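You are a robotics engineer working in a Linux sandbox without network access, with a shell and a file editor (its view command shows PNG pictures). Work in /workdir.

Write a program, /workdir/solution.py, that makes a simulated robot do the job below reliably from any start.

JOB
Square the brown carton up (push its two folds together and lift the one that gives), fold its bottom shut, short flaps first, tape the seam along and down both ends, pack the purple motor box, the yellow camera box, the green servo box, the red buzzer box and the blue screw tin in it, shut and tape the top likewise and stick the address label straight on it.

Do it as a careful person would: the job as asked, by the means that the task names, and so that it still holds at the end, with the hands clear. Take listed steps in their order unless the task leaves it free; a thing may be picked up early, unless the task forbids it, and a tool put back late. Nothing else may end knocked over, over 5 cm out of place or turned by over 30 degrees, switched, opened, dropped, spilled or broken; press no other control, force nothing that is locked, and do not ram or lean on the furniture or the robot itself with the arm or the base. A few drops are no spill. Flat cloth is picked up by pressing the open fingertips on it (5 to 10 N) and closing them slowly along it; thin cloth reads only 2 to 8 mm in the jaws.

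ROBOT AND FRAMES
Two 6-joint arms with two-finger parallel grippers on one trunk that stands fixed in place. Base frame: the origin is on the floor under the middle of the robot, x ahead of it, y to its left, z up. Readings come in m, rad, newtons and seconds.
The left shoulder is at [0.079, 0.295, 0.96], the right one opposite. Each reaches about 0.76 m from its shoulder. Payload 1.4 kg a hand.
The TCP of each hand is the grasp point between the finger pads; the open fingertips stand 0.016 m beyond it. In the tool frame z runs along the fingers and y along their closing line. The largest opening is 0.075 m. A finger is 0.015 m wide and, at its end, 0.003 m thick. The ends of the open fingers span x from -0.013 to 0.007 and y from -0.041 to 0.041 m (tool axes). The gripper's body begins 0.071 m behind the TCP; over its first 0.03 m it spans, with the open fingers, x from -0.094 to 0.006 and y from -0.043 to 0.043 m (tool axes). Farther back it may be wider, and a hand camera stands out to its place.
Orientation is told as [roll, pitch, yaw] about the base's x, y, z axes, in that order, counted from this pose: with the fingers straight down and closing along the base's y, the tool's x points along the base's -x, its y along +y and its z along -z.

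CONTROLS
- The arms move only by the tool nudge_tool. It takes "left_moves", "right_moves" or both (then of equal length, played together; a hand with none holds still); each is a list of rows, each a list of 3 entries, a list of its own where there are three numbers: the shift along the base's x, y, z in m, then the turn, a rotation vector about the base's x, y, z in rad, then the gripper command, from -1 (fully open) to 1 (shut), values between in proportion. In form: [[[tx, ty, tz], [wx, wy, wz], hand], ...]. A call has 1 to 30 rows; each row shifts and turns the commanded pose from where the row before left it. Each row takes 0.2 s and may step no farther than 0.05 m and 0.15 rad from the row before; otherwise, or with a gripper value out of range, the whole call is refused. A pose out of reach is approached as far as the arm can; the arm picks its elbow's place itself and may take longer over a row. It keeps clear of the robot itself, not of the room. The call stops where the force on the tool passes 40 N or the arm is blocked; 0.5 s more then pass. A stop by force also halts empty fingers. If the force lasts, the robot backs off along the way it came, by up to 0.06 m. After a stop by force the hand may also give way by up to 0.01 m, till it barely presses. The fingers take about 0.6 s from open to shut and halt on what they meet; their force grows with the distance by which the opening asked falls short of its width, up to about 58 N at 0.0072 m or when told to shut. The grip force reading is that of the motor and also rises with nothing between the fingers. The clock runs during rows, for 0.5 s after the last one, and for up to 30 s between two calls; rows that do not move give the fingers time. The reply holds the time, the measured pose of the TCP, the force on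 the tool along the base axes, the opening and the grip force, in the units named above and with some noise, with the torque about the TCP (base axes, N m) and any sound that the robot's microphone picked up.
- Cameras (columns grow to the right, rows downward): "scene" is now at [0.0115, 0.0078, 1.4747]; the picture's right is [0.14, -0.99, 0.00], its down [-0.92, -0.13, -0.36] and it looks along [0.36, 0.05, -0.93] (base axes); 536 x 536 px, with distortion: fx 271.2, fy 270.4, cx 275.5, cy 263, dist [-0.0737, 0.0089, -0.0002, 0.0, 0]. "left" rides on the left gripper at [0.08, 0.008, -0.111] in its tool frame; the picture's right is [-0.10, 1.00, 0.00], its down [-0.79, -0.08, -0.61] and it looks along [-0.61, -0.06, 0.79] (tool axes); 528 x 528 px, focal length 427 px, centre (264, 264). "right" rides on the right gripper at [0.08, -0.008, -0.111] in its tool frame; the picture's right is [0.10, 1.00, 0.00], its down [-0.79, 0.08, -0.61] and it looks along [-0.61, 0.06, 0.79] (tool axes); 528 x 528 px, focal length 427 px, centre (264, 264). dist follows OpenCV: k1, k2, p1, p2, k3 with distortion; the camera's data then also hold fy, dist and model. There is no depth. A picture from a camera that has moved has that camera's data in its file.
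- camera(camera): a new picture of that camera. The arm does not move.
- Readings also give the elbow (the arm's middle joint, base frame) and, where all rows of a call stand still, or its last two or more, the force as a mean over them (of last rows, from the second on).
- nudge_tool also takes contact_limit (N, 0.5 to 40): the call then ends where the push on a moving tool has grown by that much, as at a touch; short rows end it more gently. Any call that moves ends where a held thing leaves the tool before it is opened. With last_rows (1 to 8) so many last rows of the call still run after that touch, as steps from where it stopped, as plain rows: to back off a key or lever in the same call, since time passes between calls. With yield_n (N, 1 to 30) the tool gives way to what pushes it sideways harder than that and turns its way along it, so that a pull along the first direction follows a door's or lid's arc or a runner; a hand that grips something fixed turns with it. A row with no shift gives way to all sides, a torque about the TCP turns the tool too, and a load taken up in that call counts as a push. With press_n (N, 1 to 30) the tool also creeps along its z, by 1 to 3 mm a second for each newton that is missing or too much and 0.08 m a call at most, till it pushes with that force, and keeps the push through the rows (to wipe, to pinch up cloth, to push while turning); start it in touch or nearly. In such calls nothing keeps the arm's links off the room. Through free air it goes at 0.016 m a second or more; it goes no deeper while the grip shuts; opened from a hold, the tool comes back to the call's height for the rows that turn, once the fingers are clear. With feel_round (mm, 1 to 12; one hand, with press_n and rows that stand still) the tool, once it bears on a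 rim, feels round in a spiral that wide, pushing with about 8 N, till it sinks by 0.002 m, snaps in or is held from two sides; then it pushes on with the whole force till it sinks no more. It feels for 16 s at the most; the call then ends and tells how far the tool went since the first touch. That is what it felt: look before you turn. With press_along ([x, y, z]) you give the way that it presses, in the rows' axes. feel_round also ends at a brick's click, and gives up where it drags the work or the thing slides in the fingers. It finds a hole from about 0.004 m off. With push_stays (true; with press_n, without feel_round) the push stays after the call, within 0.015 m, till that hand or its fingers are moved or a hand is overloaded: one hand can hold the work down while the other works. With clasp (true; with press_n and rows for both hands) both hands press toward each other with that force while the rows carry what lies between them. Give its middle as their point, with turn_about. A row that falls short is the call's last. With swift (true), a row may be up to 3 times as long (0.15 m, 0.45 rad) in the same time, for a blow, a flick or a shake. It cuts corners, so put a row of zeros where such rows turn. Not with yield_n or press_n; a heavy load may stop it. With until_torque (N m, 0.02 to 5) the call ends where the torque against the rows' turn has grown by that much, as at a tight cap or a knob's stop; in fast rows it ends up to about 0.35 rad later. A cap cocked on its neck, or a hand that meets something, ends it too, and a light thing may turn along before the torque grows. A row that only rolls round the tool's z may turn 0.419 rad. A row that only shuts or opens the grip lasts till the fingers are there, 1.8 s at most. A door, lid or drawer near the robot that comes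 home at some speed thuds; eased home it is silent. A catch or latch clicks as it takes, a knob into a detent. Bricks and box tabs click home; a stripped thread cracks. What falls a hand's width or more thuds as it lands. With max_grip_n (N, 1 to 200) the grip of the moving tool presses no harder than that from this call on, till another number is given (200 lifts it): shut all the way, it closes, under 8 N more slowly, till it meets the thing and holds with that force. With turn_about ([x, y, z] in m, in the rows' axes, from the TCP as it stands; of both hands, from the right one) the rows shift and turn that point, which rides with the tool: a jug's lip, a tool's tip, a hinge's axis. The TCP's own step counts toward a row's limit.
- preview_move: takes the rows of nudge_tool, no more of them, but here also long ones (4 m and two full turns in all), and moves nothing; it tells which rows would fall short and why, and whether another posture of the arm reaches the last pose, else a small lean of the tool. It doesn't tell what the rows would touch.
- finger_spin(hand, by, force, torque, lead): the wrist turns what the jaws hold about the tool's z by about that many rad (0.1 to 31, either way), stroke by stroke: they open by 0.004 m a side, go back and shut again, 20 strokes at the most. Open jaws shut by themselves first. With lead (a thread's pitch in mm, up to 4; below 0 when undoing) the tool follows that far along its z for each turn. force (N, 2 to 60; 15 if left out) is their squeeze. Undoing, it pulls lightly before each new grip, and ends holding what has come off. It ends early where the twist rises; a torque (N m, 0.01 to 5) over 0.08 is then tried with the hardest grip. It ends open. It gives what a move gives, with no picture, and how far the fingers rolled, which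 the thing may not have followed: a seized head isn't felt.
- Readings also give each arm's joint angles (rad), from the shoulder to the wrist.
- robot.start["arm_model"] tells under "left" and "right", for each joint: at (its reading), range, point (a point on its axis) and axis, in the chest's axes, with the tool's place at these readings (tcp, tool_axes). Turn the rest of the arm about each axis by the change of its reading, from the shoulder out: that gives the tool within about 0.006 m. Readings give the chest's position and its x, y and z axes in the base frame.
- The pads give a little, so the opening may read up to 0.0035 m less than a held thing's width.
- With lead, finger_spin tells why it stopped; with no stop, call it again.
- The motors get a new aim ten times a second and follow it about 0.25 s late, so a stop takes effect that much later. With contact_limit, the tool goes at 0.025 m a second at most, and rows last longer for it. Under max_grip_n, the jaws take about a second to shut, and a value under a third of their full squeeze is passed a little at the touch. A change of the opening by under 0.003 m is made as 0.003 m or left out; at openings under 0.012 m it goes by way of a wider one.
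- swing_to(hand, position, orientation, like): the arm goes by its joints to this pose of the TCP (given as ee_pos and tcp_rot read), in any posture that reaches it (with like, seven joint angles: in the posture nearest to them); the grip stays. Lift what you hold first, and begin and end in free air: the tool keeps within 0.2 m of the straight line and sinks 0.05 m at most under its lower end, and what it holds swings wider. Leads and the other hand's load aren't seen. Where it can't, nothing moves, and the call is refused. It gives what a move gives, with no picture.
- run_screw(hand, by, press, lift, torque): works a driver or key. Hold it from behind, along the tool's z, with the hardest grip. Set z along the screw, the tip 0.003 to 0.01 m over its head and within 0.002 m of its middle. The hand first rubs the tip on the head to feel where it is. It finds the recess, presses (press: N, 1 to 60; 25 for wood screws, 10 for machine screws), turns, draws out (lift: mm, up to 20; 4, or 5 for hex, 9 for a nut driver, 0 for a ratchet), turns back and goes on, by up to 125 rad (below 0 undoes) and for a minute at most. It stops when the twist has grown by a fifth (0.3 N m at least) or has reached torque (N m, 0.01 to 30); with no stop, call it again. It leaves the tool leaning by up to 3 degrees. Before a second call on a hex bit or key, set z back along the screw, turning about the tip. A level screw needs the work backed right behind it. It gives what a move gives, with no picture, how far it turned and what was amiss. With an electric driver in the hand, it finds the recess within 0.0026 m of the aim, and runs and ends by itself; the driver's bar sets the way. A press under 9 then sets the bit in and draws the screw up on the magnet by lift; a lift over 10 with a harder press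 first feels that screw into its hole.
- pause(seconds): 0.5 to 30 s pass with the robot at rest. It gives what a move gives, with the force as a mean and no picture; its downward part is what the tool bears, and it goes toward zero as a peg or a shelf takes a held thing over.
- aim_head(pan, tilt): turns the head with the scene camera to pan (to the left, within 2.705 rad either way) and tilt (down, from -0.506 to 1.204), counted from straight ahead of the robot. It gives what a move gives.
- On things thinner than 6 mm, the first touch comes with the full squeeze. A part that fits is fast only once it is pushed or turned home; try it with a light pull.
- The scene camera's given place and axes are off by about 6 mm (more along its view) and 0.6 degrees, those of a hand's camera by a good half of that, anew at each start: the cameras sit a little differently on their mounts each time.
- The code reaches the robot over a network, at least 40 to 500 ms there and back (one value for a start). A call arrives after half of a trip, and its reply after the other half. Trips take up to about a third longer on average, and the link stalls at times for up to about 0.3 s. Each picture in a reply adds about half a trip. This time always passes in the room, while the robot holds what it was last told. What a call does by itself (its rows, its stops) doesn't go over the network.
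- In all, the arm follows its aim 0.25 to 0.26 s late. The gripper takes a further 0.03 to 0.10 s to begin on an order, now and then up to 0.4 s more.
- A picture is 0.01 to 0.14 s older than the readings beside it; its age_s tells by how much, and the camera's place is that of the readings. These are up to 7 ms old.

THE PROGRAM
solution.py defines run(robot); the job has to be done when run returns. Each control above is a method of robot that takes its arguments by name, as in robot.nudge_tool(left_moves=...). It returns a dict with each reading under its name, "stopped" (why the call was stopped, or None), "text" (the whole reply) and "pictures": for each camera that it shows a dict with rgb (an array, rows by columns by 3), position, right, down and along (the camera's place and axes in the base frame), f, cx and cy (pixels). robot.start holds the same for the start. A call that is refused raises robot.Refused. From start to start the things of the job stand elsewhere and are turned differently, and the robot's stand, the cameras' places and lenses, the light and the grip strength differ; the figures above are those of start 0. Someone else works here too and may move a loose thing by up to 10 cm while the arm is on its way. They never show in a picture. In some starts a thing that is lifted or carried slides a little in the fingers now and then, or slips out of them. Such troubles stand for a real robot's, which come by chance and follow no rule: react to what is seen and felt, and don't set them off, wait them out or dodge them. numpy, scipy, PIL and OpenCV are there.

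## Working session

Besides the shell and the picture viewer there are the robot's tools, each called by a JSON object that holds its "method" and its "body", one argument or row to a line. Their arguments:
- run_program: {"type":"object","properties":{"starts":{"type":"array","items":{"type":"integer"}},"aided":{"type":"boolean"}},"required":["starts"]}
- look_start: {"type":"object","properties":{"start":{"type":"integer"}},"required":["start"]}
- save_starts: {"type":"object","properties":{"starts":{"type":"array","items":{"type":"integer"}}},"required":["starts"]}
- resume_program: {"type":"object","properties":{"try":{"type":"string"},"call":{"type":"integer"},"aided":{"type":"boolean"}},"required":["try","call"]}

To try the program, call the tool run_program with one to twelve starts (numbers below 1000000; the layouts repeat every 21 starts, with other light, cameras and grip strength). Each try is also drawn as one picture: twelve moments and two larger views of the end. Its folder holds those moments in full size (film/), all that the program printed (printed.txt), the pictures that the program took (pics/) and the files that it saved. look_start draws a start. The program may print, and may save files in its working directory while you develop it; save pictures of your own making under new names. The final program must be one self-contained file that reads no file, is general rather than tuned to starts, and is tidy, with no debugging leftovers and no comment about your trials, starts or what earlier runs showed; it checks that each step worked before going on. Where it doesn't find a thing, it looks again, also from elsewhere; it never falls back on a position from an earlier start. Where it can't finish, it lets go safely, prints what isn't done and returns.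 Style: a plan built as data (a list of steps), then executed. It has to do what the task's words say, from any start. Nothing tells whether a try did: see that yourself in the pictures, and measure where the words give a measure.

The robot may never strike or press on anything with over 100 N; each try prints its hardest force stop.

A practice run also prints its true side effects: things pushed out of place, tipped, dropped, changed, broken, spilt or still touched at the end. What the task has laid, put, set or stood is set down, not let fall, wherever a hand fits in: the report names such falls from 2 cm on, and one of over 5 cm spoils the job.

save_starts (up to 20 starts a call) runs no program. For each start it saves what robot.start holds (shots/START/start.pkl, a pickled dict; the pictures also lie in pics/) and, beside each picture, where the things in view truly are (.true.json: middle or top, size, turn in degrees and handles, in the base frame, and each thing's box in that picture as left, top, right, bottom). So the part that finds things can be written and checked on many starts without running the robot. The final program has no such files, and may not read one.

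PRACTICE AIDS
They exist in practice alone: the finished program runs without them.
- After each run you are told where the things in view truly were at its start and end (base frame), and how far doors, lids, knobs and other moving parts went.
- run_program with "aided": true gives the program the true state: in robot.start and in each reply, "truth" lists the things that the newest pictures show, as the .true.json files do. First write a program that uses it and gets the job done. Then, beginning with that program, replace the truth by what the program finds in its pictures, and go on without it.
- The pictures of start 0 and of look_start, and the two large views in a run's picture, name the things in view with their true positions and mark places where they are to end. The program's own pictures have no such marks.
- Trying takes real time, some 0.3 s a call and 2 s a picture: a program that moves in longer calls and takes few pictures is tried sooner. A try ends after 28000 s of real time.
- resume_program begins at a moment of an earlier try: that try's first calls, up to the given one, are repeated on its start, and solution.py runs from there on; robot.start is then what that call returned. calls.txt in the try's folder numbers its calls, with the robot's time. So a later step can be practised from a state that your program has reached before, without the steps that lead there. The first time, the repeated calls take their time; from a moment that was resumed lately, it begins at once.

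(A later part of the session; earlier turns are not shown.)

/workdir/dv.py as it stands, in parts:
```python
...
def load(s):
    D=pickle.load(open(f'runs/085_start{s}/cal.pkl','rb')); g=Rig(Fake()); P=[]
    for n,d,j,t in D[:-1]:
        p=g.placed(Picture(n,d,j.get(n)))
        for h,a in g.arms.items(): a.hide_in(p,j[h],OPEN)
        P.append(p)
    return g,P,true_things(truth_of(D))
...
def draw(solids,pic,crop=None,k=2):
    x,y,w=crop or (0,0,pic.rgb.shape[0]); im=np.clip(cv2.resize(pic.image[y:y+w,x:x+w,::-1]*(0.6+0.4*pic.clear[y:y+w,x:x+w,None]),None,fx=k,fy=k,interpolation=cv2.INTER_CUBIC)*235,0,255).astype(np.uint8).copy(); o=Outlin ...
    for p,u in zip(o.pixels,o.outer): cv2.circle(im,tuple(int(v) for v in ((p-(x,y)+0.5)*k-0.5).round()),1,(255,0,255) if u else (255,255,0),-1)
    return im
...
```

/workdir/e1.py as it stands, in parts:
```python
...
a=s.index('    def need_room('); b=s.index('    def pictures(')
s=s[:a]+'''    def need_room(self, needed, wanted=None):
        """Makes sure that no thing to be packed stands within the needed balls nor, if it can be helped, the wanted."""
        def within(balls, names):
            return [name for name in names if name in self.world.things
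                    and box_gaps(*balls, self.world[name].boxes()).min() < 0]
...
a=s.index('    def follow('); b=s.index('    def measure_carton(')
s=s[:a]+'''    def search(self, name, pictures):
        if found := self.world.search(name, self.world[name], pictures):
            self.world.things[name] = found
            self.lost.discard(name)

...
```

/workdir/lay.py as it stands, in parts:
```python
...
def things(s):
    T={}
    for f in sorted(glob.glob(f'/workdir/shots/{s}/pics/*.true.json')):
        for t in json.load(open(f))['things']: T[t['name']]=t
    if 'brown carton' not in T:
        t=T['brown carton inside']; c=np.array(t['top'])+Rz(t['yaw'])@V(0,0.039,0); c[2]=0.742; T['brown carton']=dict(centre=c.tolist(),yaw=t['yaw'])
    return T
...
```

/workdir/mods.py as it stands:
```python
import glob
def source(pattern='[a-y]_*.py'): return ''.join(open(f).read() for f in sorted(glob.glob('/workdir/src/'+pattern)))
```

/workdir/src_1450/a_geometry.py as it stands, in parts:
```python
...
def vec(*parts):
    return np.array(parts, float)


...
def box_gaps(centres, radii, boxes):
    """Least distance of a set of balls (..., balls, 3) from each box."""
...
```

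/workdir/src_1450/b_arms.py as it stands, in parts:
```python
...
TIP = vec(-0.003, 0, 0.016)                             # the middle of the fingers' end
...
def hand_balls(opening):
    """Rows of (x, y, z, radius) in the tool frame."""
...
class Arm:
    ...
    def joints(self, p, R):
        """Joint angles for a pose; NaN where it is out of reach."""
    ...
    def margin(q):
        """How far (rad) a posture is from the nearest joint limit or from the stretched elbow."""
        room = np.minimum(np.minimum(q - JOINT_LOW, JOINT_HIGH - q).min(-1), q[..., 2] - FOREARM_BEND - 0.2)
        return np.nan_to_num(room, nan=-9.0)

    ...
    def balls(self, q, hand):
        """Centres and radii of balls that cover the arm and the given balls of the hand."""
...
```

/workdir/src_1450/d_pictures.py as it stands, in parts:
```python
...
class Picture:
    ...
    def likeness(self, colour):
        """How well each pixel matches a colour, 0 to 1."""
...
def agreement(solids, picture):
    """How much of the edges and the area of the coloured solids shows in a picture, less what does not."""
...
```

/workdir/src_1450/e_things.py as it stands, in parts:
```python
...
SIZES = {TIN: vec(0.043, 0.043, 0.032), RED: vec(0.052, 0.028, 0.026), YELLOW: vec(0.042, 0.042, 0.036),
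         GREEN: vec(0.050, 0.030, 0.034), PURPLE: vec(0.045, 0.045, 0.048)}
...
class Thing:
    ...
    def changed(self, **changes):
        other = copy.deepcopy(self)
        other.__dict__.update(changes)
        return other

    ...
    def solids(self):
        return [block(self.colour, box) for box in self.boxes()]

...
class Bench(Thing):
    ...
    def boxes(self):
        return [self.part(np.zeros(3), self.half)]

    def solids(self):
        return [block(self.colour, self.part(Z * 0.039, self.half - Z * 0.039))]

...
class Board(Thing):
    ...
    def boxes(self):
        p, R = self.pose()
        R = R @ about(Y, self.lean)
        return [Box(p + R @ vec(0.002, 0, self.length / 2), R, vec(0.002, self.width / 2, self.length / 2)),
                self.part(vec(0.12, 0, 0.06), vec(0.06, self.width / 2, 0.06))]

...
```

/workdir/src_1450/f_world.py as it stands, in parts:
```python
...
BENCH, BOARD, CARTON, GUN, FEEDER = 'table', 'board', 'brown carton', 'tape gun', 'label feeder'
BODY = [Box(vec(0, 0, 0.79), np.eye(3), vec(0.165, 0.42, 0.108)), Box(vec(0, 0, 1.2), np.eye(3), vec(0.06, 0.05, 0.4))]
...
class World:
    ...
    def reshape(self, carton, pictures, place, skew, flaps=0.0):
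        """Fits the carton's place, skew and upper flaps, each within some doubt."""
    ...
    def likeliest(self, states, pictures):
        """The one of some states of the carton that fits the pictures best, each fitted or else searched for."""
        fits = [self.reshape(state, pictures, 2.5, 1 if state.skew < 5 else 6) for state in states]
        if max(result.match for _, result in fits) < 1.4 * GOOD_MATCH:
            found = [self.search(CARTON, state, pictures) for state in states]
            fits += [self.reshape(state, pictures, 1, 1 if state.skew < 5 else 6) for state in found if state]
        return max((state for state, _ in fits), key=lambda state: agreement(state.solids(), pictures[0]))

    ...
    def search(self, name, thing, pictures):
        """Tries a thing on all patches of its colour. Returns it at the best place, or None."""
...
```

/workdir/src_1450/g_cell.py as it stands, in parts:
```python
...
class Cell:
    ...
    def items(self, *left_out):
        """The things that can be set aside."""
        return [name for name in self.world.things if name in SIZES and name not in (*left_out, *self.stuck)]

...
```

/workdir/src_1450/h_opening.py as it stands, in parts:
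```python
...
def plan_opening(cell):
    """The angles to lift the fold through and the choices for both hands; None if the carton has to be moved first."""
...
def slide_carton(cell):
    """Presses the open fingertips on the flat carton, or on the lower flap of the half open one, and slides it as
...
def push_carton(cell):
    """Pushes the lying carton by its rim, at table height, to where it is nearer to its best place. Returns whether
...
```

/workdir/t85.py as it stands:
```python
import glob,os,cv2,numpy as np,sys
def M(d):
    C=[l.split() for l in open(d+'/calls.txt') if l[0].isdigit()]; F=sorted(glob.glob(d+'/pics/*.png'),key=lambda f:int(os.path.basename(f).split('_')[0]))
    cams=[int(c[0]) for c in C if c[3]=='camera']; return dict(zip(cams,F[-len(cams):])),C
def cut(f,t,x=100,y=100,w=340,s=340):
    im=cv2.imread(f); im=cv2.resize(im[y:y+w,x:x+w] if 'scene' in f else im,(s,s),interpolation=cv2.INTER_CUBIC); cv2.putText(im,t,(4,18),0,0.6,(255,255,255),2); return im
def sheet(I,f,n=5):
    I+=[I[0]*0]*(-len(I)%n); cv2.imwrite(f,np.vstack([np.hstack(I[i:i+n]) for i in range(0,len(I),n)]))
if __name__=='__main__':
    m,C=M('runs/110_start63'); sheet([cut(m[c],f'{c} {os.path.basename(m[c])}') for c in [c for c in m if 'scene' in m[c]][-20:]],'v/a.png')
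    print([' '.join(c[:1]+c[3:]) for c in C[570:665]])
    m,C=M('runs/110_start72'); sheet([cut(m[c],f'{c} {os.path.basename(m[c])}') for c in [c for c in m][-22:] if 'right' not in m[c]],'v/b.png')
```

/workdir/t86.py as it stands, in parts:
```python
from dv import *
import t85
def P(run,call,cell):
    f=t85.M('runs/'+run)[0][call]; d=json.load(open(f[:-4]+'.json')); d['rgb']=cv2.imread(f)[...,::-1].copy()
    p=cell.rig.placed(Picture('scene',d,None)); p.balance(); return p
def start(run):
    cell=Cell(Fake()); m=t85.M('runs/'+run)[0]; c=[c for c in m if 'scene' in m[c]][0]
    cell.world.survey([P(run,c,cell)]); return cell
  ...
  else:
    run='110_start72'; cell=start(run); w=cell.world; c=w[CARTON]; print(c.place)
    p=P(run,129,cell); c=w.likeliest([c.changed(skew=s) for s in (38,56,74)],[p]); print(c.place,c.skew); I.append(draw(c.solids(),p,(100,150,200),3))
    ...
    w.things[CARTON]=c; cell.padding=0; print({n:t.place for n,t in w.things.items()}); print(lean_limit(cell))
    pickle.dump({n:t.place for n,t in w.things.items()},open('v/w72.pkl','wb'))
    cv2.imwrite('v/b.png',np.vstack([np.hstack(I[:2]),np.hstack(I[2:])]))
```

View /workdir/v/a.png

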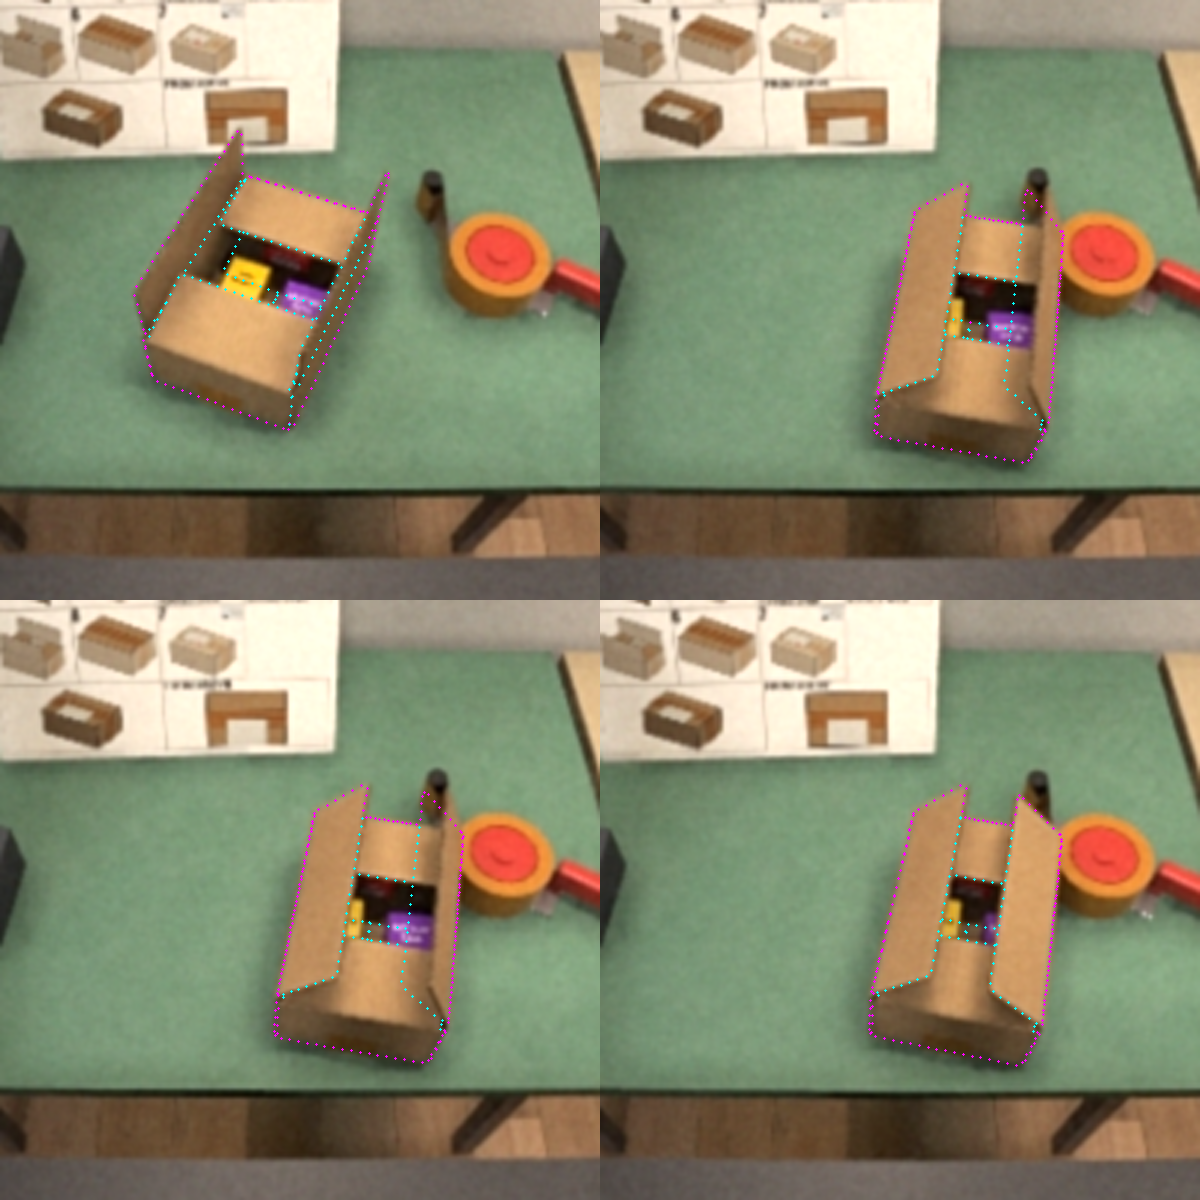

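View /workdir/v/b.png

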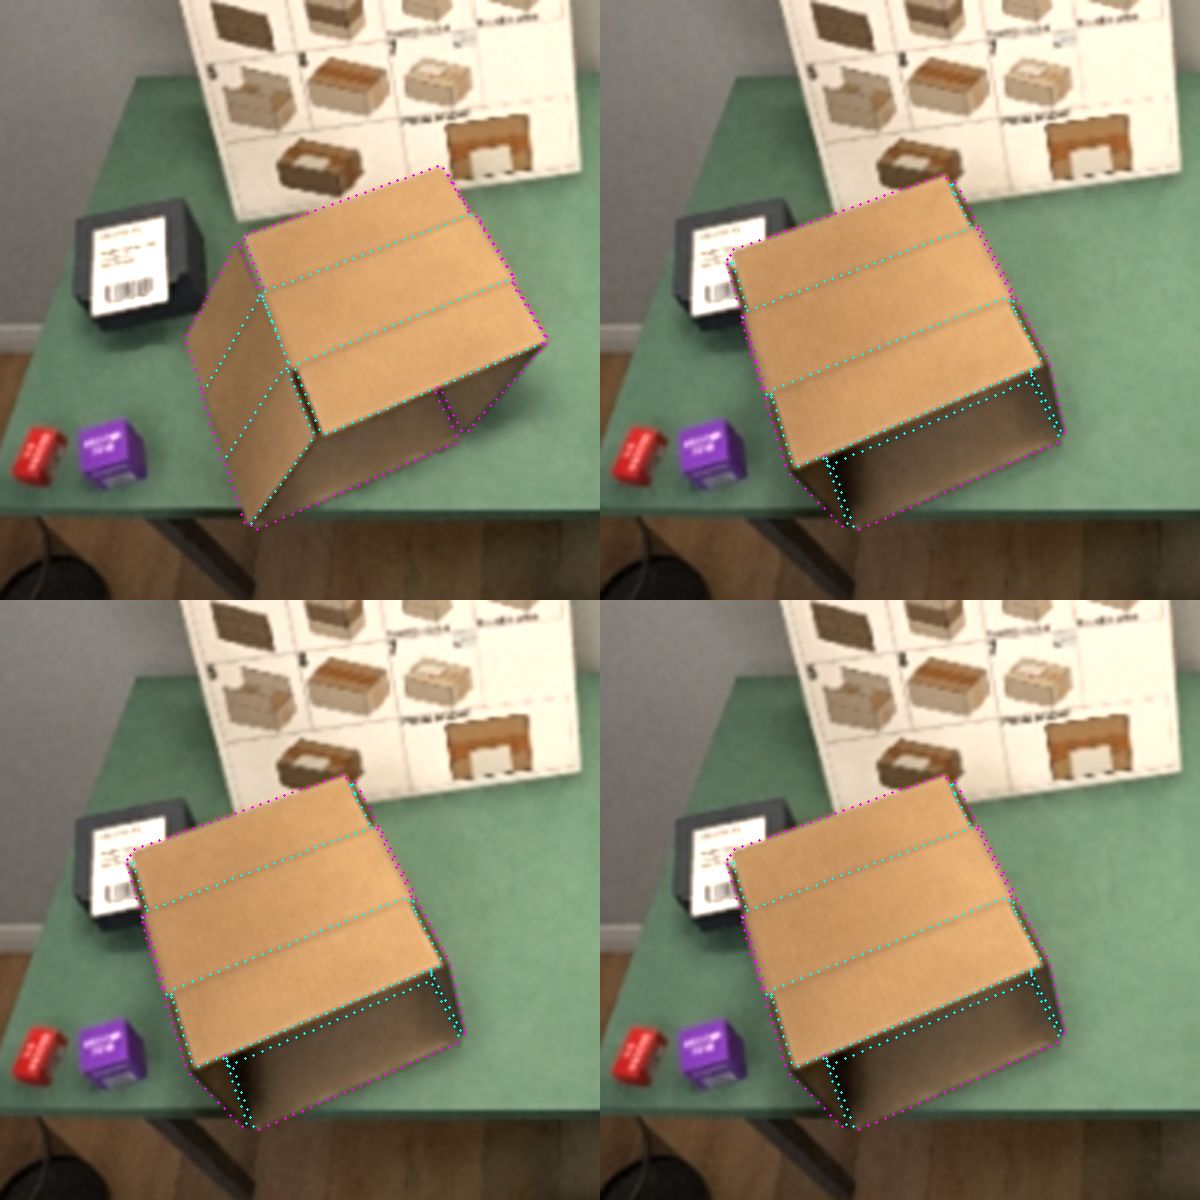

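```bash
cd /workdir; cat > t87.py <<'E'
from t86 import *
run='110_start72'; cell=start(run); w=cell.world; c=w[CARTON]
p=P(run,129,cell); 
for n in SIZES: w.things[n]=w.search(n,w[n],[p]) or w[n]
b=w.likeliest([c.changed(skew=s) for s in (38,56,74)],[p]); print(b.place,b.skew)
p=P(run,154,cell)
for dx in (0,0.003,-0.003):
  for s in (90,2,22,38,56,74):
    st=b.changed(skew=s,place=b.place+vec(dx,dx,0)); t,r=w.reshape(st,[p],2.5,1 if s<5 else 6); print(s,t.place,round(t.skew,1),round(r.match,2),round(agreement(t.solids(),p),1))
m=t85.M('runs/'+run)[0]
t85.sheet([t85.cut(m[c],str(c),60,170,190,570) for c in (154,156,163,171,178)]+[cv2.resize(cv2.imread(sorted(glob.glob('runs/'+run+'/film/*'))[-2]),(570,570))],'v/a.png',3)
E
sed -i 's/^import t85/import t85,glob/' t86.py; python t87.py; ls runs/110_start72/film; sed -n 1,234p src/j_*.py
```

```text
[  0.4468   0.2173 116.3649] 50.60414160715259
90 [  0.4464   0.216  116.5881] 92.1 0.54 288.3
2 [  0.4339   0.2444 116.6042] 2.4 0.18 71.7
22 [  0.4338   0.2441 116.3198] 5.7 0.18 65.4
38 [  0.4516   0.2531 119.532 ] 48.1 0.07 94.6
56 [  0.4515   0.2116 117.3229] 71.5 0.14 107.1
74 [  0.4337   0.2443 116.2849] 80.1 0.52 285.5
90 [  0.4464   0.2161 116.5904] 92.0 0.54 288.1
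2 [  0.4339   0.2444 116.5314] 2.4 0.19 72.1
22 [  0.4338   0.2441 116.3037] 5.8 0.17 65.8
38 [  0.4344   0.2427 117.0058] 39.3 0.15 61.1
56 [  0.4335   0.2446 116.3723] 79.9 0.55 288.6
74 [  0.4337   0.2443 116.3848] 80.0 0.55 285.7
90 [  0.4464   0.2161 116.586 ] 92.1 0.54 288.0
2 [  0.4338   0.2443 116.6417] 2.3 0.19 72.1
22 [  0.4338   0.244  116.3057] 5.7 0.18 65.3
38 [  0.4344   0.2428 116.9045] 39.0 0.15 60.3
56 [  0.4335   0.2446 116.3329] 79.9 0.53 288.2
74 [  0.4337   0.2442 116.3132] 80.1 0.53 285.4
00_0s.png
01_24s.png
02_57s.png
03_96s.png
04_134s.png
05_176s.png
06_223s.png
07_258s.png
08_303s.png
09_370s.png
10_413s.png
11_452s.png

# ---------------------------------------------------------------------------------------------------------------------
# Picking the things up, setting them aside and packing them
# ---------------------------------------------------------------------------------------------------------------------

# The hand that packs a thing, its place in the carton (to the left, ahead), how far the hand may lean there, and how
# far to the left of that place the thing comes down before it is snugged up to its neighbour. The places leave room
# for the fingers, and for the short flaps to be folded far in.
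Slot = namedtuple('Slot', 'hand left ahead leans snug', defaults=[0])
SLOTS = {PURPLE: Slot('left', 0, -0.033, (5, 15)), YELLOW: Slot('right', -0.018, 0.03, (-3, 9)),
         GREEN: Slot('right', 0.027, 0.028, (12, 25), 0.007), RED: Slot('left', -0.072, 0, (28, 40)),
         TIN: Slot('right', 0.083, 0, (34, 40))}
FLOOR = TABLE + 0.0065
Grasp = namedtuple('Grasp', 'choice pitch width')
Held = namedtuple('Held', 'name item width pose way')   # its pose in the tool frame, and the way it was taken by


def grasps(item, awkward=False):
    """Ways to take a thing from above: groups of (facing, pitch, offset from its middle, width between the jaws).
    For packing, an oblong thing is taken by its ends, so that it comes to lie across the carton."""
    pitches = range(-15 * awkward, 56, 5)
    if item.round:
        return [(*options(range(0, 360, 15), pitches, [0]), item.size[0])]
    groups = ((90, 270), *item.size[:2]), ((0, 180), *item.size[1::-1])
    ends = vec(0, 1, -1) if awkward else vec(0)
    return [(*options(item.place[2] + vec(*turns), pitches, ends * (depth / 2 - 0.011)), width)
            for turns, width, depth in groups[:1 + int(awkward or item.size[0] == item.size[1])]]


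def grasp_poses(item, facing, pitch, offset, heights):
    point = level(item.place, TABLE + max(item.size[2] - 0.012, 0.02)) + times(offset, heading(facing))
    return point + times(heights, Z), tool(leaning(heading(facing), pitch), -heading(facing))


def plan_grasp(cell, name):
    """The best grasp from which a thing can be lowered into its slot."""
    item, slot, found = cell.world[name], SLOTS[name], []
    for (facing, pitch, offset, width), slack in itertools.product(grasps(item), (0.02, 0.013)):
        mismatch = np.abs(pitch - np.clip(pitch, *slot.leans))
        cost = 0.006 * mismatch + 0.001 * np.abs(pitch - np.mean(slot.leans)) + 9 * (mismatch > 25) - 15 * slack
        poses = grasp_poses(item, facing, pitch, offset, vec(0.06, 0.03, 0))
        choice = cell.choose(slot.hand, poses, width + slack, cost, (name, BENCH), room=0.008)
        if choice.way and mismatch[choice.index] <= 25:
            found.append(Grasp(choice, pitch[choice.index, 0], width + slack))
    return max(found, key=lambda grasp: grasp.choice.score, default=None)


def pick(cell, name, hand, way, width):
    """Takes a thing by way of three waypoints and lifts it."""
    rig = cell.rig
    cell.travel(hand, way[0], width)
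    way = cell.confirm(name, way, hand, 'scene')
    Servo(rig).follow(hand, [way[1], way[2], way[2]])
    item = cell.world[name]
    if np.abs(rig.jaws(hand, 0, max_grip_n=20) - item.size).min() > 0.006:
        rig.jaws(hand, width)
        rig.move({hand: way[0]}, 0.02)
        raise Trouble(f'the fingers missed the {name}')
    (p, R), (centre, axes) = rig.pose(hand), cell.world.things.pop(name).pose()
    spot = (centre - p) @ R * vec(1, 0, 1)
    cell.load[hand] = np.array([np.r_[spot, norm(item.size) / 2 - 0.008]])
    cell.held[hand] = Held(name, item, rig.opening(hand), (spot, R.T @ axes), way)
    with carrying(cell, hand):
        rig.go({hand: way[0]}, step=0.02)


@contextlib.contextmanager
def carrying(cell, hand):
    """Watches over the thing in a hand. If it gets lost on the way, it has to be looked for afresh."""
    held = cell.held[hand]
    try:
        yield
    finally:
        if cell.rig.opening(hand) < held.width - 0.008:
            cell.load[hand], cell.world.things[held.name] = NO_LOAD, cell.held.pop(hand).item
            cell.lost.add(held.name)
            raise Trouble(f'the {held.name} slipped out of the fingers')


def set_down(cell, hand, way, into=None):
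    """Lowers the thing in a hand along some waypoints, opens the jaws a little and comes back the same way."""
    servo = Servo(cell.rig)
    with carrying(cell, hand):
        cell.travel(hand, way[0])
        way = cell.confirm(into, way, 'scene') if into else way
        for pose in way:
            servo.go({hand: pose}, step=0.015)
            require(cell.rig.opening(hand) > cell.held[hand].width - 0.008, 'the hand is empty')
    cell.rig.jaws(hand, cell.held.pop(hand).width + 0.012)
    cell.load[hand] = NO_LOAD
    cell.rig.go({hand: [shifted(pose, servo.lead[hand]) for pose in way[-2::-1]]}, step=0.02)


def free_places(cell, name, keep_out):
    """Places on the table for a thing, the best first: near, clear of all else, and outside the work's area."""
    item, world = cell.world[name], cell.world
    points = grid(np.arange(0.28, 0.71, 0.015), np.arange(-0.5, 0.5, 0.015), [TABLE + item.height]).T
    points = points[(world[BENCH].room(points) > 0.035) & (norm(points - item.pose()[0]) < 0.3)]
    gap = box_gaps(points[:, None], 0.03, world.boxes(name, BENCH)).min(1)
    if keep_out:
        gap = np.minimum(gap, (norm(points[:, None] - keep_out[0]) - keep_out[1]).min(1) - 0.022)
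    middle = level(work_spot(cell, TAPING_SPOT), points[0, 2])
    cost = (0.3 * norm(points - item.pose()[0]) + 2 * np.maximum(0.04 - gap, 0) + 2 * np.maximum(points[:, 0] - 0.62, 0)
            + 2 * np.maximum(0.21 - norm(points - middle), 0)
            + np.maximum(0.04 - box_gaps(points[:, None], 0.03, (cell.gun_rest or world[GUN]).boxes()).min(1), 0))
    return points[gap > 0.012][np.argsort(cost[gap > 0.012])]


def set_aside(cell, name, keep_out=None):
    """Moves a thing to a free place, turned so that it can be packed from there. Returns whether there was a way."""
    item, world, home = cell.world[name], cell.world, cell.rig.arms[SLOTS[name].hand].home
    blocked = None
    for reserve, point in itertools.product((0.003, 0.0), free_places(cell, name, keep_out)[:120:3]):
        moved = item.changed(place=level(point, bearing(point - home) + 90))
        cell.world, cell.padding = world.having({name: moved}), reserve
        later = plan_grasp(cell, name)
        cell.world, cell.padding = world, 0.0
        if not later or later.choice.blockers:
            continue
        found, period = [], 180 if item.size[0] > item.size[1] else 90
        for (facing, pitch, offset, width), hand, slack in itertools.product(grasps(item, True), SIDE, (0.02, 0.013)):
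            turn = wrap(moved.place[2] - item.place[2], period) * (not item.round)
            poses = zip(grasp_poses(item, facing, pitch, offset, vec(0.06, 0.03, 0)),
                        grasp_poses(moved, facing + turn, pitch, offset, vec(0.06, 0.02, 0.001)))
            poses = [np.concatenate([np.broadcast_to(part, (len(pitch), 3) + part.shape[2:]) for part in pair], 1)
                     for pair in poses]
            cost = 0.002 * np.abs(pitch) + 12 * np.abs(offset) - 15 * slack
            choice = cell.choose(hand, poses, width + slack, cost, (name, BENCH), room=0.008)
            found.append((choice, width + slack))
        choice, width = max(found, key=lambda pair: pair[0].score)
        if choice.way and not choice.blockers:
            break
        blocked = blocked or choice.blockers and choice
    else:
        if blocked:
            raise InTheWay(blocked.blockers, blocked.swept)
        return False
    pick(cell, name, choice.hand, choice.way[:3], width)
    set_down(cell, choice.hand, choice.way[3:])
    cell.world.things[name] = moved
    return True


def slot_box(carton, name):
    """The space that a thing takes up in the carton."""
    slot, left = SLOTS[name], carton.side(Y)[2]
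    middle = level(carton.place, FLOOR + SIZES[name][2] / 2) + left * slot.left + away(left) * slot.ahead
    return Box(middle, np.array([away(left), left, Z]).T, SIZES[name] / 2)


def plan_descent(cell, name, grasp):
    """Waypoints that lower the thing in the hand into its slot, past the things that are packed already."""
    slot, carton = SLOTS[name], cell.carton
    (_, item, width, held, _), (middle, axes, _) = cell.held[slot.hand], slot_box(carton, name)
    ahead, inwards = axes[:, 0], -axes[:, 1] * SIDE[slot.hand]
    least, most = slot.leans
    leans = np.r_[np.linspace(least, most, 4), least - 5, most + 5, most + 10]
    lean, extra, fade = options(leans, range(0, 41, 8), (0.5, 0.15))    # high up, the hand leans extra for its reach
    u = vec(1, 0.75, 0.5, 0.25, 0.1, 0)
    R = about(np.cross(-Z, ahead), 7 * slot.ahead / 0.027) @ tool(leaning(inwards, lean), -inwards)
    corners = held[0] + grid(*((-h, h) for h in item.size / 2 * (0.85, 0.85, 1) ** np.int_(item.round))).T @ held[1].T
    drop = apply(R[:, :, None], corners)[..., 2].min(-1)
    p = level(middle - apply(R, held[0])) + times(FLOOR + 0.001 - drop, Z)
    p = p + times(u, 0.165 * Z - 0.6 * slot.ahead * ahead) + slot.snug * axes[:, 1]
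    outwards = heading(bearing(middle - cell.rig.arms[slot.hand].home))
    R = about(np.cross(outwards, Z), extra * np.maximum(u - fade, 0) / (1 - fade)) @ R
    packed = [slot_box(carton, other) for other in SLOTS if other != name and other not in cell.world.things]
    walls = [box._replace(half=box.half - 0.004) for box in carton.boxes() + packed]
    cost = (0.006 * np.abs(lean - grasp.pitch) + 0.08 * np.abs(lean - np.clip(lean, least, most))
            + 0.004 * extra * (1 - fade))
    way = best_of(cell.choose(slot.hand, (p, R), width + 0.004, cost, (CARTON, BENCH), walls, room=0.008)).way
    return way[:-1] + [shifted(way[-1], -slot.snug * axes[:, 1])]


def in_carton(cell, name, pictures):
    """Whether pictures show a thing's colour inside the carton."""
    item, (p, R) = Item(name), cell.carton.pose()
    points = level(p, FLOOR + 0.8 * item.size[2]) + grid(np.arange(-0.104, 0.105, 0.004),
                                                         np.arange(-0.068, 0.069, 0.004), [0]).T @ R.T
    for picture in pictures:
        likeness = sample(picture.likeness(item.colour) * picture.clear, picture.project(points)[:, None])[:, 0]
        shown = points[likeness > 0.5]
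        for plate in cell.carton.solids():
            shown = shown[entry(plate.corners, picture.p, shown - picture.p) > 1]
        if len(shown) * 0.004 ** 2 > 0.15 * item.area:
            return True
    return False


def make_graspable(cell, name):
    """Sets a thing down where the packing hand can take it. If there is no room for that, the tape gun goes back to
    its place, or the carton is drawn aside."""
    world, spot = cell.world, work_spot(cell, PACKING_SPOT)
    if not set_aside(cell, name):
        cell.world = world.having({GUN: cell.gun_home})
        behind_gun, cell.world = plan_grasp(cell, name), world
        if behind_gun:
            put_gun_back(cell)
        else:
            keep_out = cell.carton.changed(place=spot).surroundings(0.03)
            drag(cell, spot + 0.06 * unit(level(spot - world[name].place)))
            cell.look(CARTON, name)
            require(set_aside(cell, name, keep_out), f'the {name} cannot be taken')
    cell.look(name)


def is_packed(cell, name, closely):
    """Looks for a thing in the carton: with the head, and closely with a hand as well."""
    cell.park()
    if in_carton(cell, name, cell.pictures('scene')):
        return True
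    views = (cell.view(hand, cell.carton.pose()[0], 0.1 * X - 0.25 * SIDE[hand] * Y - Z, 0.3) for hand in SIDE)
    return closely and any(in_carton(cell, name, [view]) for view in views)


def pack(cell, name):
    hand = SLOTS[name].hand
    cell.look(CARTON)
    if not is_packed(cell, name, name in cell.lost):
        cell.look(name)
        if not plan_grasp(cell, name):
            make_graspable(cell, name)
        slide_to(cell, PACKING_SPOT, 1.5)
        require(grasp := plan_grasp(cell, name), f'the {name} cannot be taken')
        item = cell.world[name]
        pick(cell, name, hand, best_of(grasp.choice).way, grasp.width)
        set_down(cell, hand, plan_descent(cell, name, grasp), CARTON)
        if not in_carton(cell, name, cell.pictures(hand, 'scene')) and not is_packed(cell, name, True):
            cell.world.things[name] = item
            cell.lost.add(name)
            raise Trouble(f'the {name} is not in the carton')
    cell.world.things.pop(name, None)
    cell.lost.discard(name)
```

View /workdir/v/a.png

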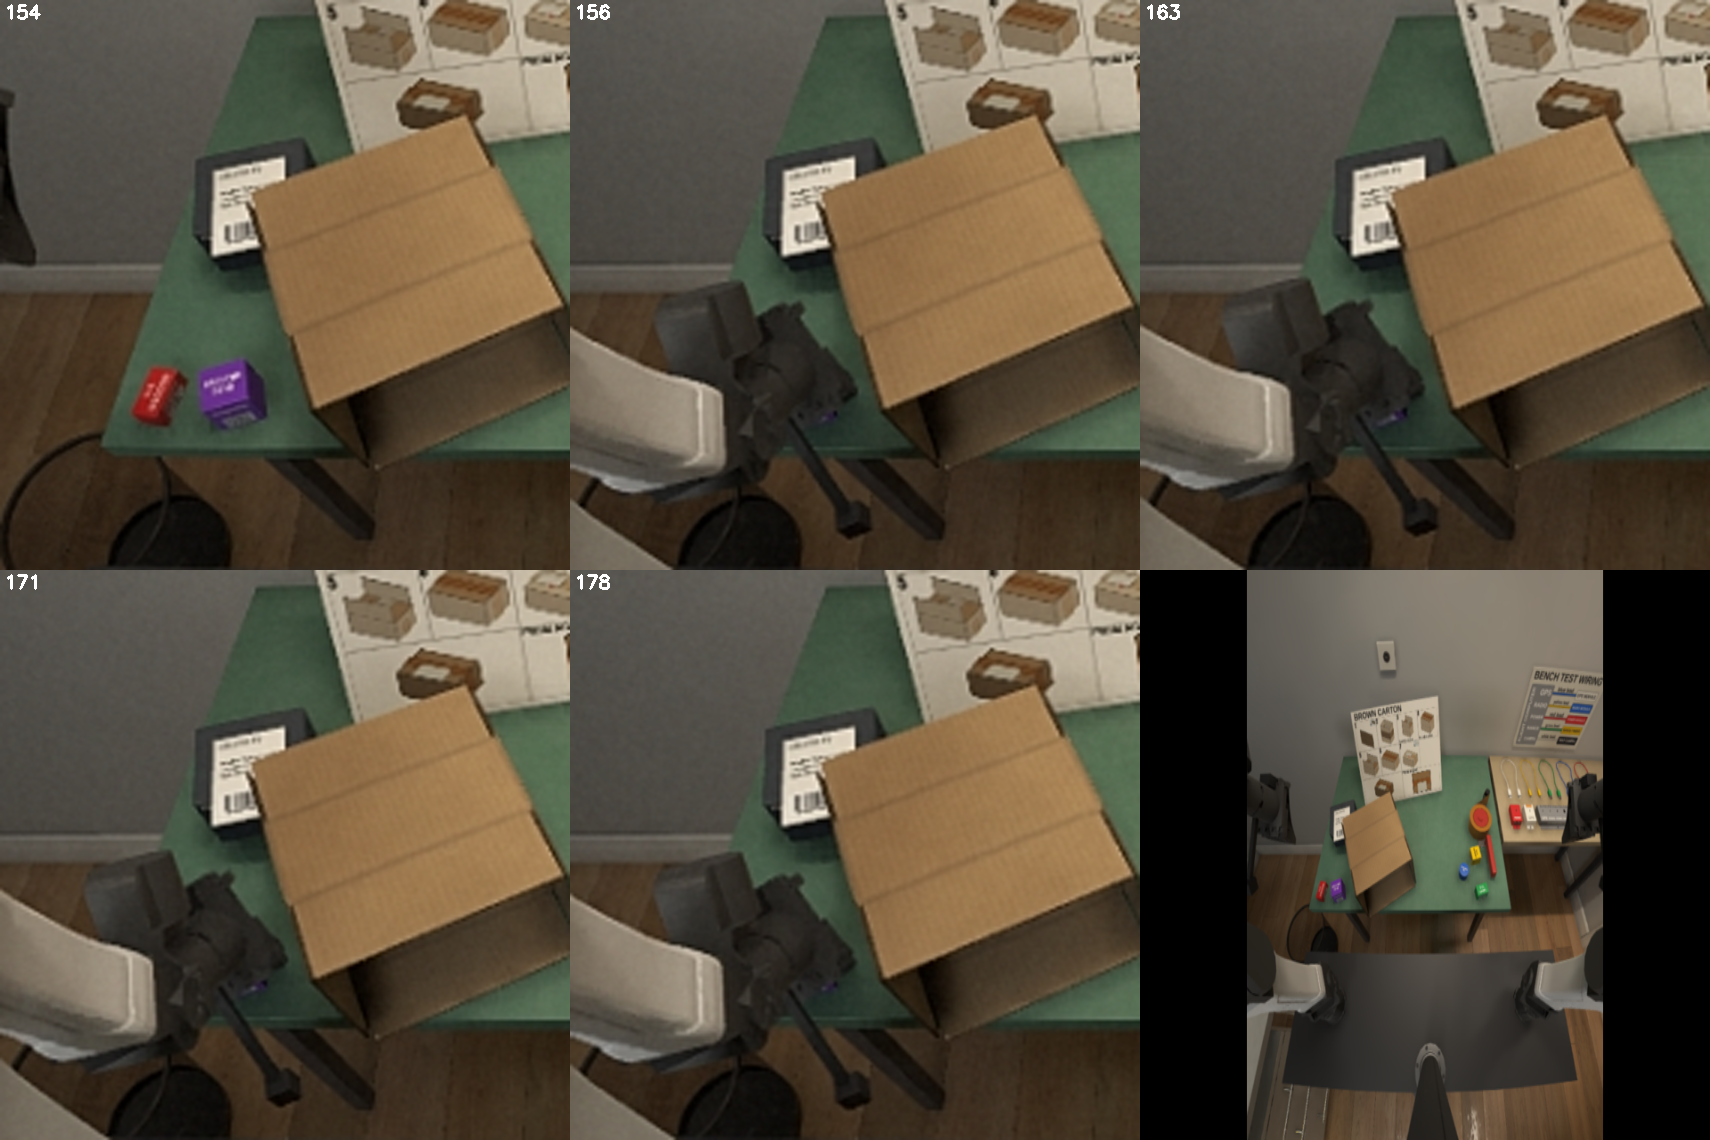

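```bash
cd /workdir; cat > t88.py <<'E'
from t86 import *
run='110_start72'; cell=start(run); w=cell.world; c=w[CARTON]; cell.padding=0
for n,pl in pickle.load(open('v/w72.pkl','rb')).items(): w[n].place=pl
p=P(run,154,cell)
good=c.changed(skew=92.1,place=vec(0.4464,0.216,116.58)); bad=c.changed(skew=80,place=vec(0.4337,0.2443,116.3))
I=[draw(t.solids(),p,(100,150,200),3) for t in (good,bad)]
L=cv2.resize((p.likeness('card')[150:350,100:300]*255).astype(np.uint8),(600,600)); I.append(np.dstack([L]*3))
cv2.imwrite('v/a.png',np.hstack(I))
w.things[CARTON]=bad
print('plan',plan_opening(cell) is not None)
old=best_of
class Stop(Exception): pass
def tr(hand,pose,width=None): raise Stop
cell.travel=tr
import dv
def bo(*ch):
    b=old(*ch); arm=cell.rig.arms[b.hand]
    for pp,R in b.way[:4]:
        q=arm.joints(pp,R); print(b.hand,pp+R@TIP,R[:,2],R[:,0],q,arm.margin(q)); print('  gaps',{n:round(float(box_gaps(*arm.balls(q,hand_balls(0)),w[n].boxes()).min()),4) for n in w.things}, box_gaps(*arm.balls(q,hand_balls(0)),BODY).min())
    return b
dv.best_of=bo
try: print(push_carton(cell)); slide_carton(cell)
except Stop: pass
E
python t88.py; sed -n 1,222p src/b_*.py | sed -n 1,150p
```

```text
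plan False

# ---------------------------------------------------------------------------------------------------------------------
# The arms: kinematics with their errors, a ball model for clearances, and routes
# ---------------------------------------------------------------------------------------------------------------------

DOWN = np.diag([-1.0, 1.0, -1.0])
FLANGE = np.array([[0, 0, 1.0], [0, 1, 0], [-1, 0, 0]])
JOINT_LOW = vec(-2.583, -1.536, 0.035, -1.536, 0.035, -2.059)
JOINT_HIGH = vec(3.019, 2.059, 3.054, 1.536, 3.107, 2.059)
JOINT_LEVER = vec(0.45, 0.4, 0.35, 0.25, 0.2, 0.12)
JOINT_GIVE = 1 / vec(400, 700, 340, 11, 11.5, 12)       # rad per N m that a joint trails its command
JOINT_SAG = vec(0, 0.75, 0.6, 7, 6, 0) / 1000           # rad per N m that the readings do not show
JOINT_PLAY = vec(0, 0, 0, 2.2, 2.2, 0) / 1000
UPPER_ARM, FOREARM, FOREARM_BEND = 0.264, np.hypot(0.245, 0.06), np.arctan2(0.06, 0.245)
LINK_WEIGHTS = 9.81 * vec(1.2, 0.9, 0.4, 0.4, 0.7)
OPEN = 0.075
TIP = vec(-0.003, 0, 0.016)                             # the middle of the fingers' end
CORNER = vec(0.006, 0, 0.016)                           # its corner on the camera's side
HEEL = vec(-0.011, 0, 0.016)                            # its other corner


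def hand_balls(opening):
    """Rows of (x, y, z, radius) in the tool frame."""
    balls = []
    profile = ((0.012, -0.009, 0.003), (0, -0.018, 0.005), (-0.015, -0.032, 0.007), (-0.03, -0.046, 0.008),
               (-0.045, -0.062, 0.009), (-0.062, -0.083, 0.011))
    for side, (z, back, r) in itertools.product((-1, 1), profile):
        for x in np.linspace(back, 0.006 - r, 2 + int(-back / 0.025)):
            balls.append((x, side * (opening / 2 + 0.9 * r), z, r + 0.001))
    balls += [(x, y, -0.086, 0.016) for x in (-0.079, -0.044, -0.009) for y in (-0.028, 0, 0.028)]
    balls += [(-0.044, 0, z, 0.031) for z in (-0.12, -0.15, -0.18)]
    balls += [(x, 0, -0.128, 0.007) for x in (0, 0.02, 0.04, 0.06)]
    balls += [(x, y, z, 0.017) for x, z in ((0.08, -0.128), (0.096, -0.116)) for y in (-0.01, 0.01)]
    return np.array(balls)


class Arm:
    """One arm. Its errors are: shift and turn of its foot, joint offsets, extra sag, and its camera's mount."""

    USUAL_ERRORS = np.r_[4, 1, -2, 0, -8, np.zeros(19)] / 1000
    ERROR_SPREAD = vec(10, 3, 3, 4, 8, 4, 10, 10, 10, 35, 25, 40, 0.01, 0.5, 1, 2, 3, 0.01, 2, 2, 5, 5, 5, 5) / 1000

    def __init__(self, name):
        self.name, self.side = name, SIDE[name]
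        self.home = vec(0.06, 0.3 * self.side, 0.96)
        self.payload = (0.0, np.zeros(3))               # weight in N and its place in the tool frame
        self.set_errors(np.zeros(24))

    def set_errors(self, errors):
        self.errors = errors
        self.foot, self.stand = self.home + errors[:3], spin(errors[3:6])
        self.offsets, self.sag, self.mount = errors[6:12], JOINT_SAG + errors[12:18], errors[18:]

    def joints(self, p, R):
        """Joint angles for a pose; NaN where it is out of reach."""
        p, R = (p - self.foot) @ self.stand, self.stand.T @ R
        wrist = p - 0.1663 * R[..., 2] - 0.044 * R[..., 0]
        azimuth = np.arctan2(wrist[..., 1], wrist[..., 0])
        M = axial(2, -azimuth) @ R @ FLANGE.T
        pitch, roll = np.arctan2(-M[..., 2, 0], M[..., 0, 0]), np.arctan2(-M[..., 1, 2], M[..., 1, 1])
        yaw = np.arcsin(np.clip(M[..., 1, 0], -1, 1))
        r = norm(wrist[..., :2]) - 0.02 - 0.074 * np.cos(pitch)
        z = wrist[..., 2] + 0.074 * np.sin(pitch)
        c = (r * r + z * z - UPPER_ARM ** 2 - FOREARM ** 2) / (2 * UPPER_ARM * FOREARM)
        bend = np.arccos(np.where(np.abs(c) <= 1, c, np.nan))
        lift = np.arctan2(r, z) - np.arctan2(FOREARM * np.sin(bend), UPPER_ARM + FOREARM * np.cos(bend))
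        elbow = bend + FOREARM_BEND
        return np.stack([-self.side * azimuth, lift, elbow, pitch - lift - elbow + np.pi / 2,
                         np.pi / 2 + self.side * yaw, -self.side * roll], -1)

    def chain(self, q):
        """A point on each joint axis, the axes, and the tool's pose."""
        s = self.side
        R1 = self.stand @ axial(2, -s * q[..., 0])
        R2 = R1 @ axial(1, q[..., 1])
        R3 = R2 @ axial(1, q[..., 2] - np.pi / 2)
        R4 = R3 @ axial(1, q[..., 3])
        R6 = R4 @ axial(2, s * (q[..., 4] - np.pi / 2)) @ axial(0, -s * q[..., 5])
        shoulder = self.foot + 0.02 * R1[..., 0]
        elbow = shoulder + UPPER_ARM * R2[..., 2]
        wrist = elbow + R3 @ vec(0.245, 0, 0.06)
        knuckle = wrist + 0.074 * R4[..., 0]
        points = np.stack([0 * shoulder + self.foot, shoulder, elbow, wrist, knuckle, knuckle], -2)
        axes = np.stack([-s * R1[..., 2], R1[..., 1], R1[..., 1], R1[..., 1], s * R4[..., 2], -s * R6[..., 0]], -2)
        return points, axes, knuckle + R6 @ vec(0.1663, 0, -0.044), R6 @ FLANGE

    def pose(self, q):
        return self.chain(q)[2:]

    @staticmethod
    def margin(q):
        """How far (rad) a posture is from the nearest joint limit or from the stretched elbow."""
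        room = np.minimum(np.minimum(q - JOINT_LOW, JOINT_HIGH - q).min(-1), q[..., 2] - FOREARM_BEND - 0.2)
        return np.nan_to_num(room, nan=-9.0)

    def reach(self, pose):
        return self.margin(self.joints(*pose[:2]))

    def torques(self, q, spot, force):
        """Joint torques from a force on a spot of the tool."""
        points, axes, p, R = self.chain(q)
        return (np.cross(p + R @ spot - points, force) * axes).sum(-1)

    def slack(self, q):
        """True joint angles minus their readings."""
        points, axes, p, R = self.chain(q)
        places = np.array([points[1:3].mean(0), points[2:4].mean(0), points[3], points[4],
                           p + R @ vec(-0.044, 0, -0.12), p + R @ self.payload[1]])
        weights = times(np.r_[LINK_WEIGHTS, self.payload[0]], -Z)
        moments = np.cross(places - points[:, None], weights)
        load = (np.einsum('jlk,jk->jl', moments, axes) * np.triu(np.ones((6, 6)), -1)).sum(1)
        return self.offsets + self.sag * load + JOINT_PLAY * np.tanh(load / 0.05)

    def carried(self, pose, q, change):
        """Where a pose that rides with the tool goes when the joints change."""
        (p0, R0), (p1, R1) = self.pose(q), self.pose(q + change)
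        D = R1 @ R0.T
        return p1 + D @ (pose[0] - p0), D @ pose[1]

    def true_pose(self, reading, q, noise=0.0):
        placed = self.foot + self.stand @ (reading[0] - self.home), self.stand @ reading[1]
        return self.carried(placed, q, self.slack(q) + noise)

    def reading_for(self, pose, q):
        p, R = self.carried(pose, q, -self.slack(q))
        return self.home + (p - self.foot) @ self.stand, self.stand.T @ R

    def pressing(self, pose, force, spot=TIP):
        """The command under which the tool rests at a pose while the world pushes a spot of it with a force."""
        q = self.joints(*pose[:2])
        require(np.isfinite(q).all(), 'a pose is out of reach')
        return self.pose(q - JOINT_GIVE * self.torques(q, spot, force)) + tuple(pose[2:])

    def balls(self, q, hand):
        """Centres and radii of balls that cover the arm and the given balls of the hand."""
        points, axes, p, R = self.chain(q)
        shoulder, elbow, wrist, knuckle = (points[..., i, :] for i in range(1, 5))
        crook = elbow + 0.052 * (wrist - elbow) + 0.212 * np.cross(wrist - elbow, axes[..., 2, :])
        arm = [shoulder + (elbow - shoulder) * u for u in (0.4, 0.7, 1)]
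        arm += [crook + (wrist - crook) * u for u in np.linspace(0, 1, 5)]
        arm += [knuckle, knuckle + 0.055 * self.side * axes[..., 4, :]]
        centres = np.concatenate([np.stack(arm, -2), p[..., None, :] + hand[:, :3] @ np.swapaxes(R, -1, -2)], -2)
        return centres, np.r_[[0.042] * 3, [0.036] * 7, hand[:, 3]]

    def hide_in(self, picture, q, opening):
        """Marks the part of a picture that the arm covers."""
        hand = hand_balls(opening)
        centres, radii = self.balls(q, hand)
        x, y, z = np.pad(hand[:, :3], ((10, 0), (0, 0)), constant_values=np.nan).T
        parts = [(z > -0.07) & (y > 0), (z > -0.07) & (y < 0), (z < -0.05) & (z > -0.1)]
Traceback (most recent call last):
  File "/workdir/t88.py", line 22, in <module>
    try: print(push_carton(cell)); slide_carton(cell)
               ~~~~~~~~~~~^^^^^^
  File "<string>", line 1776, in push_carton
  File "/workdir/t88.py", line 17, in bo
    b=old(*ch); arm=cell.rig.arms[b.hand]
  File "<string>", line 1239, in best_of
dv.InTheWay: no room because of the purple motor box
```

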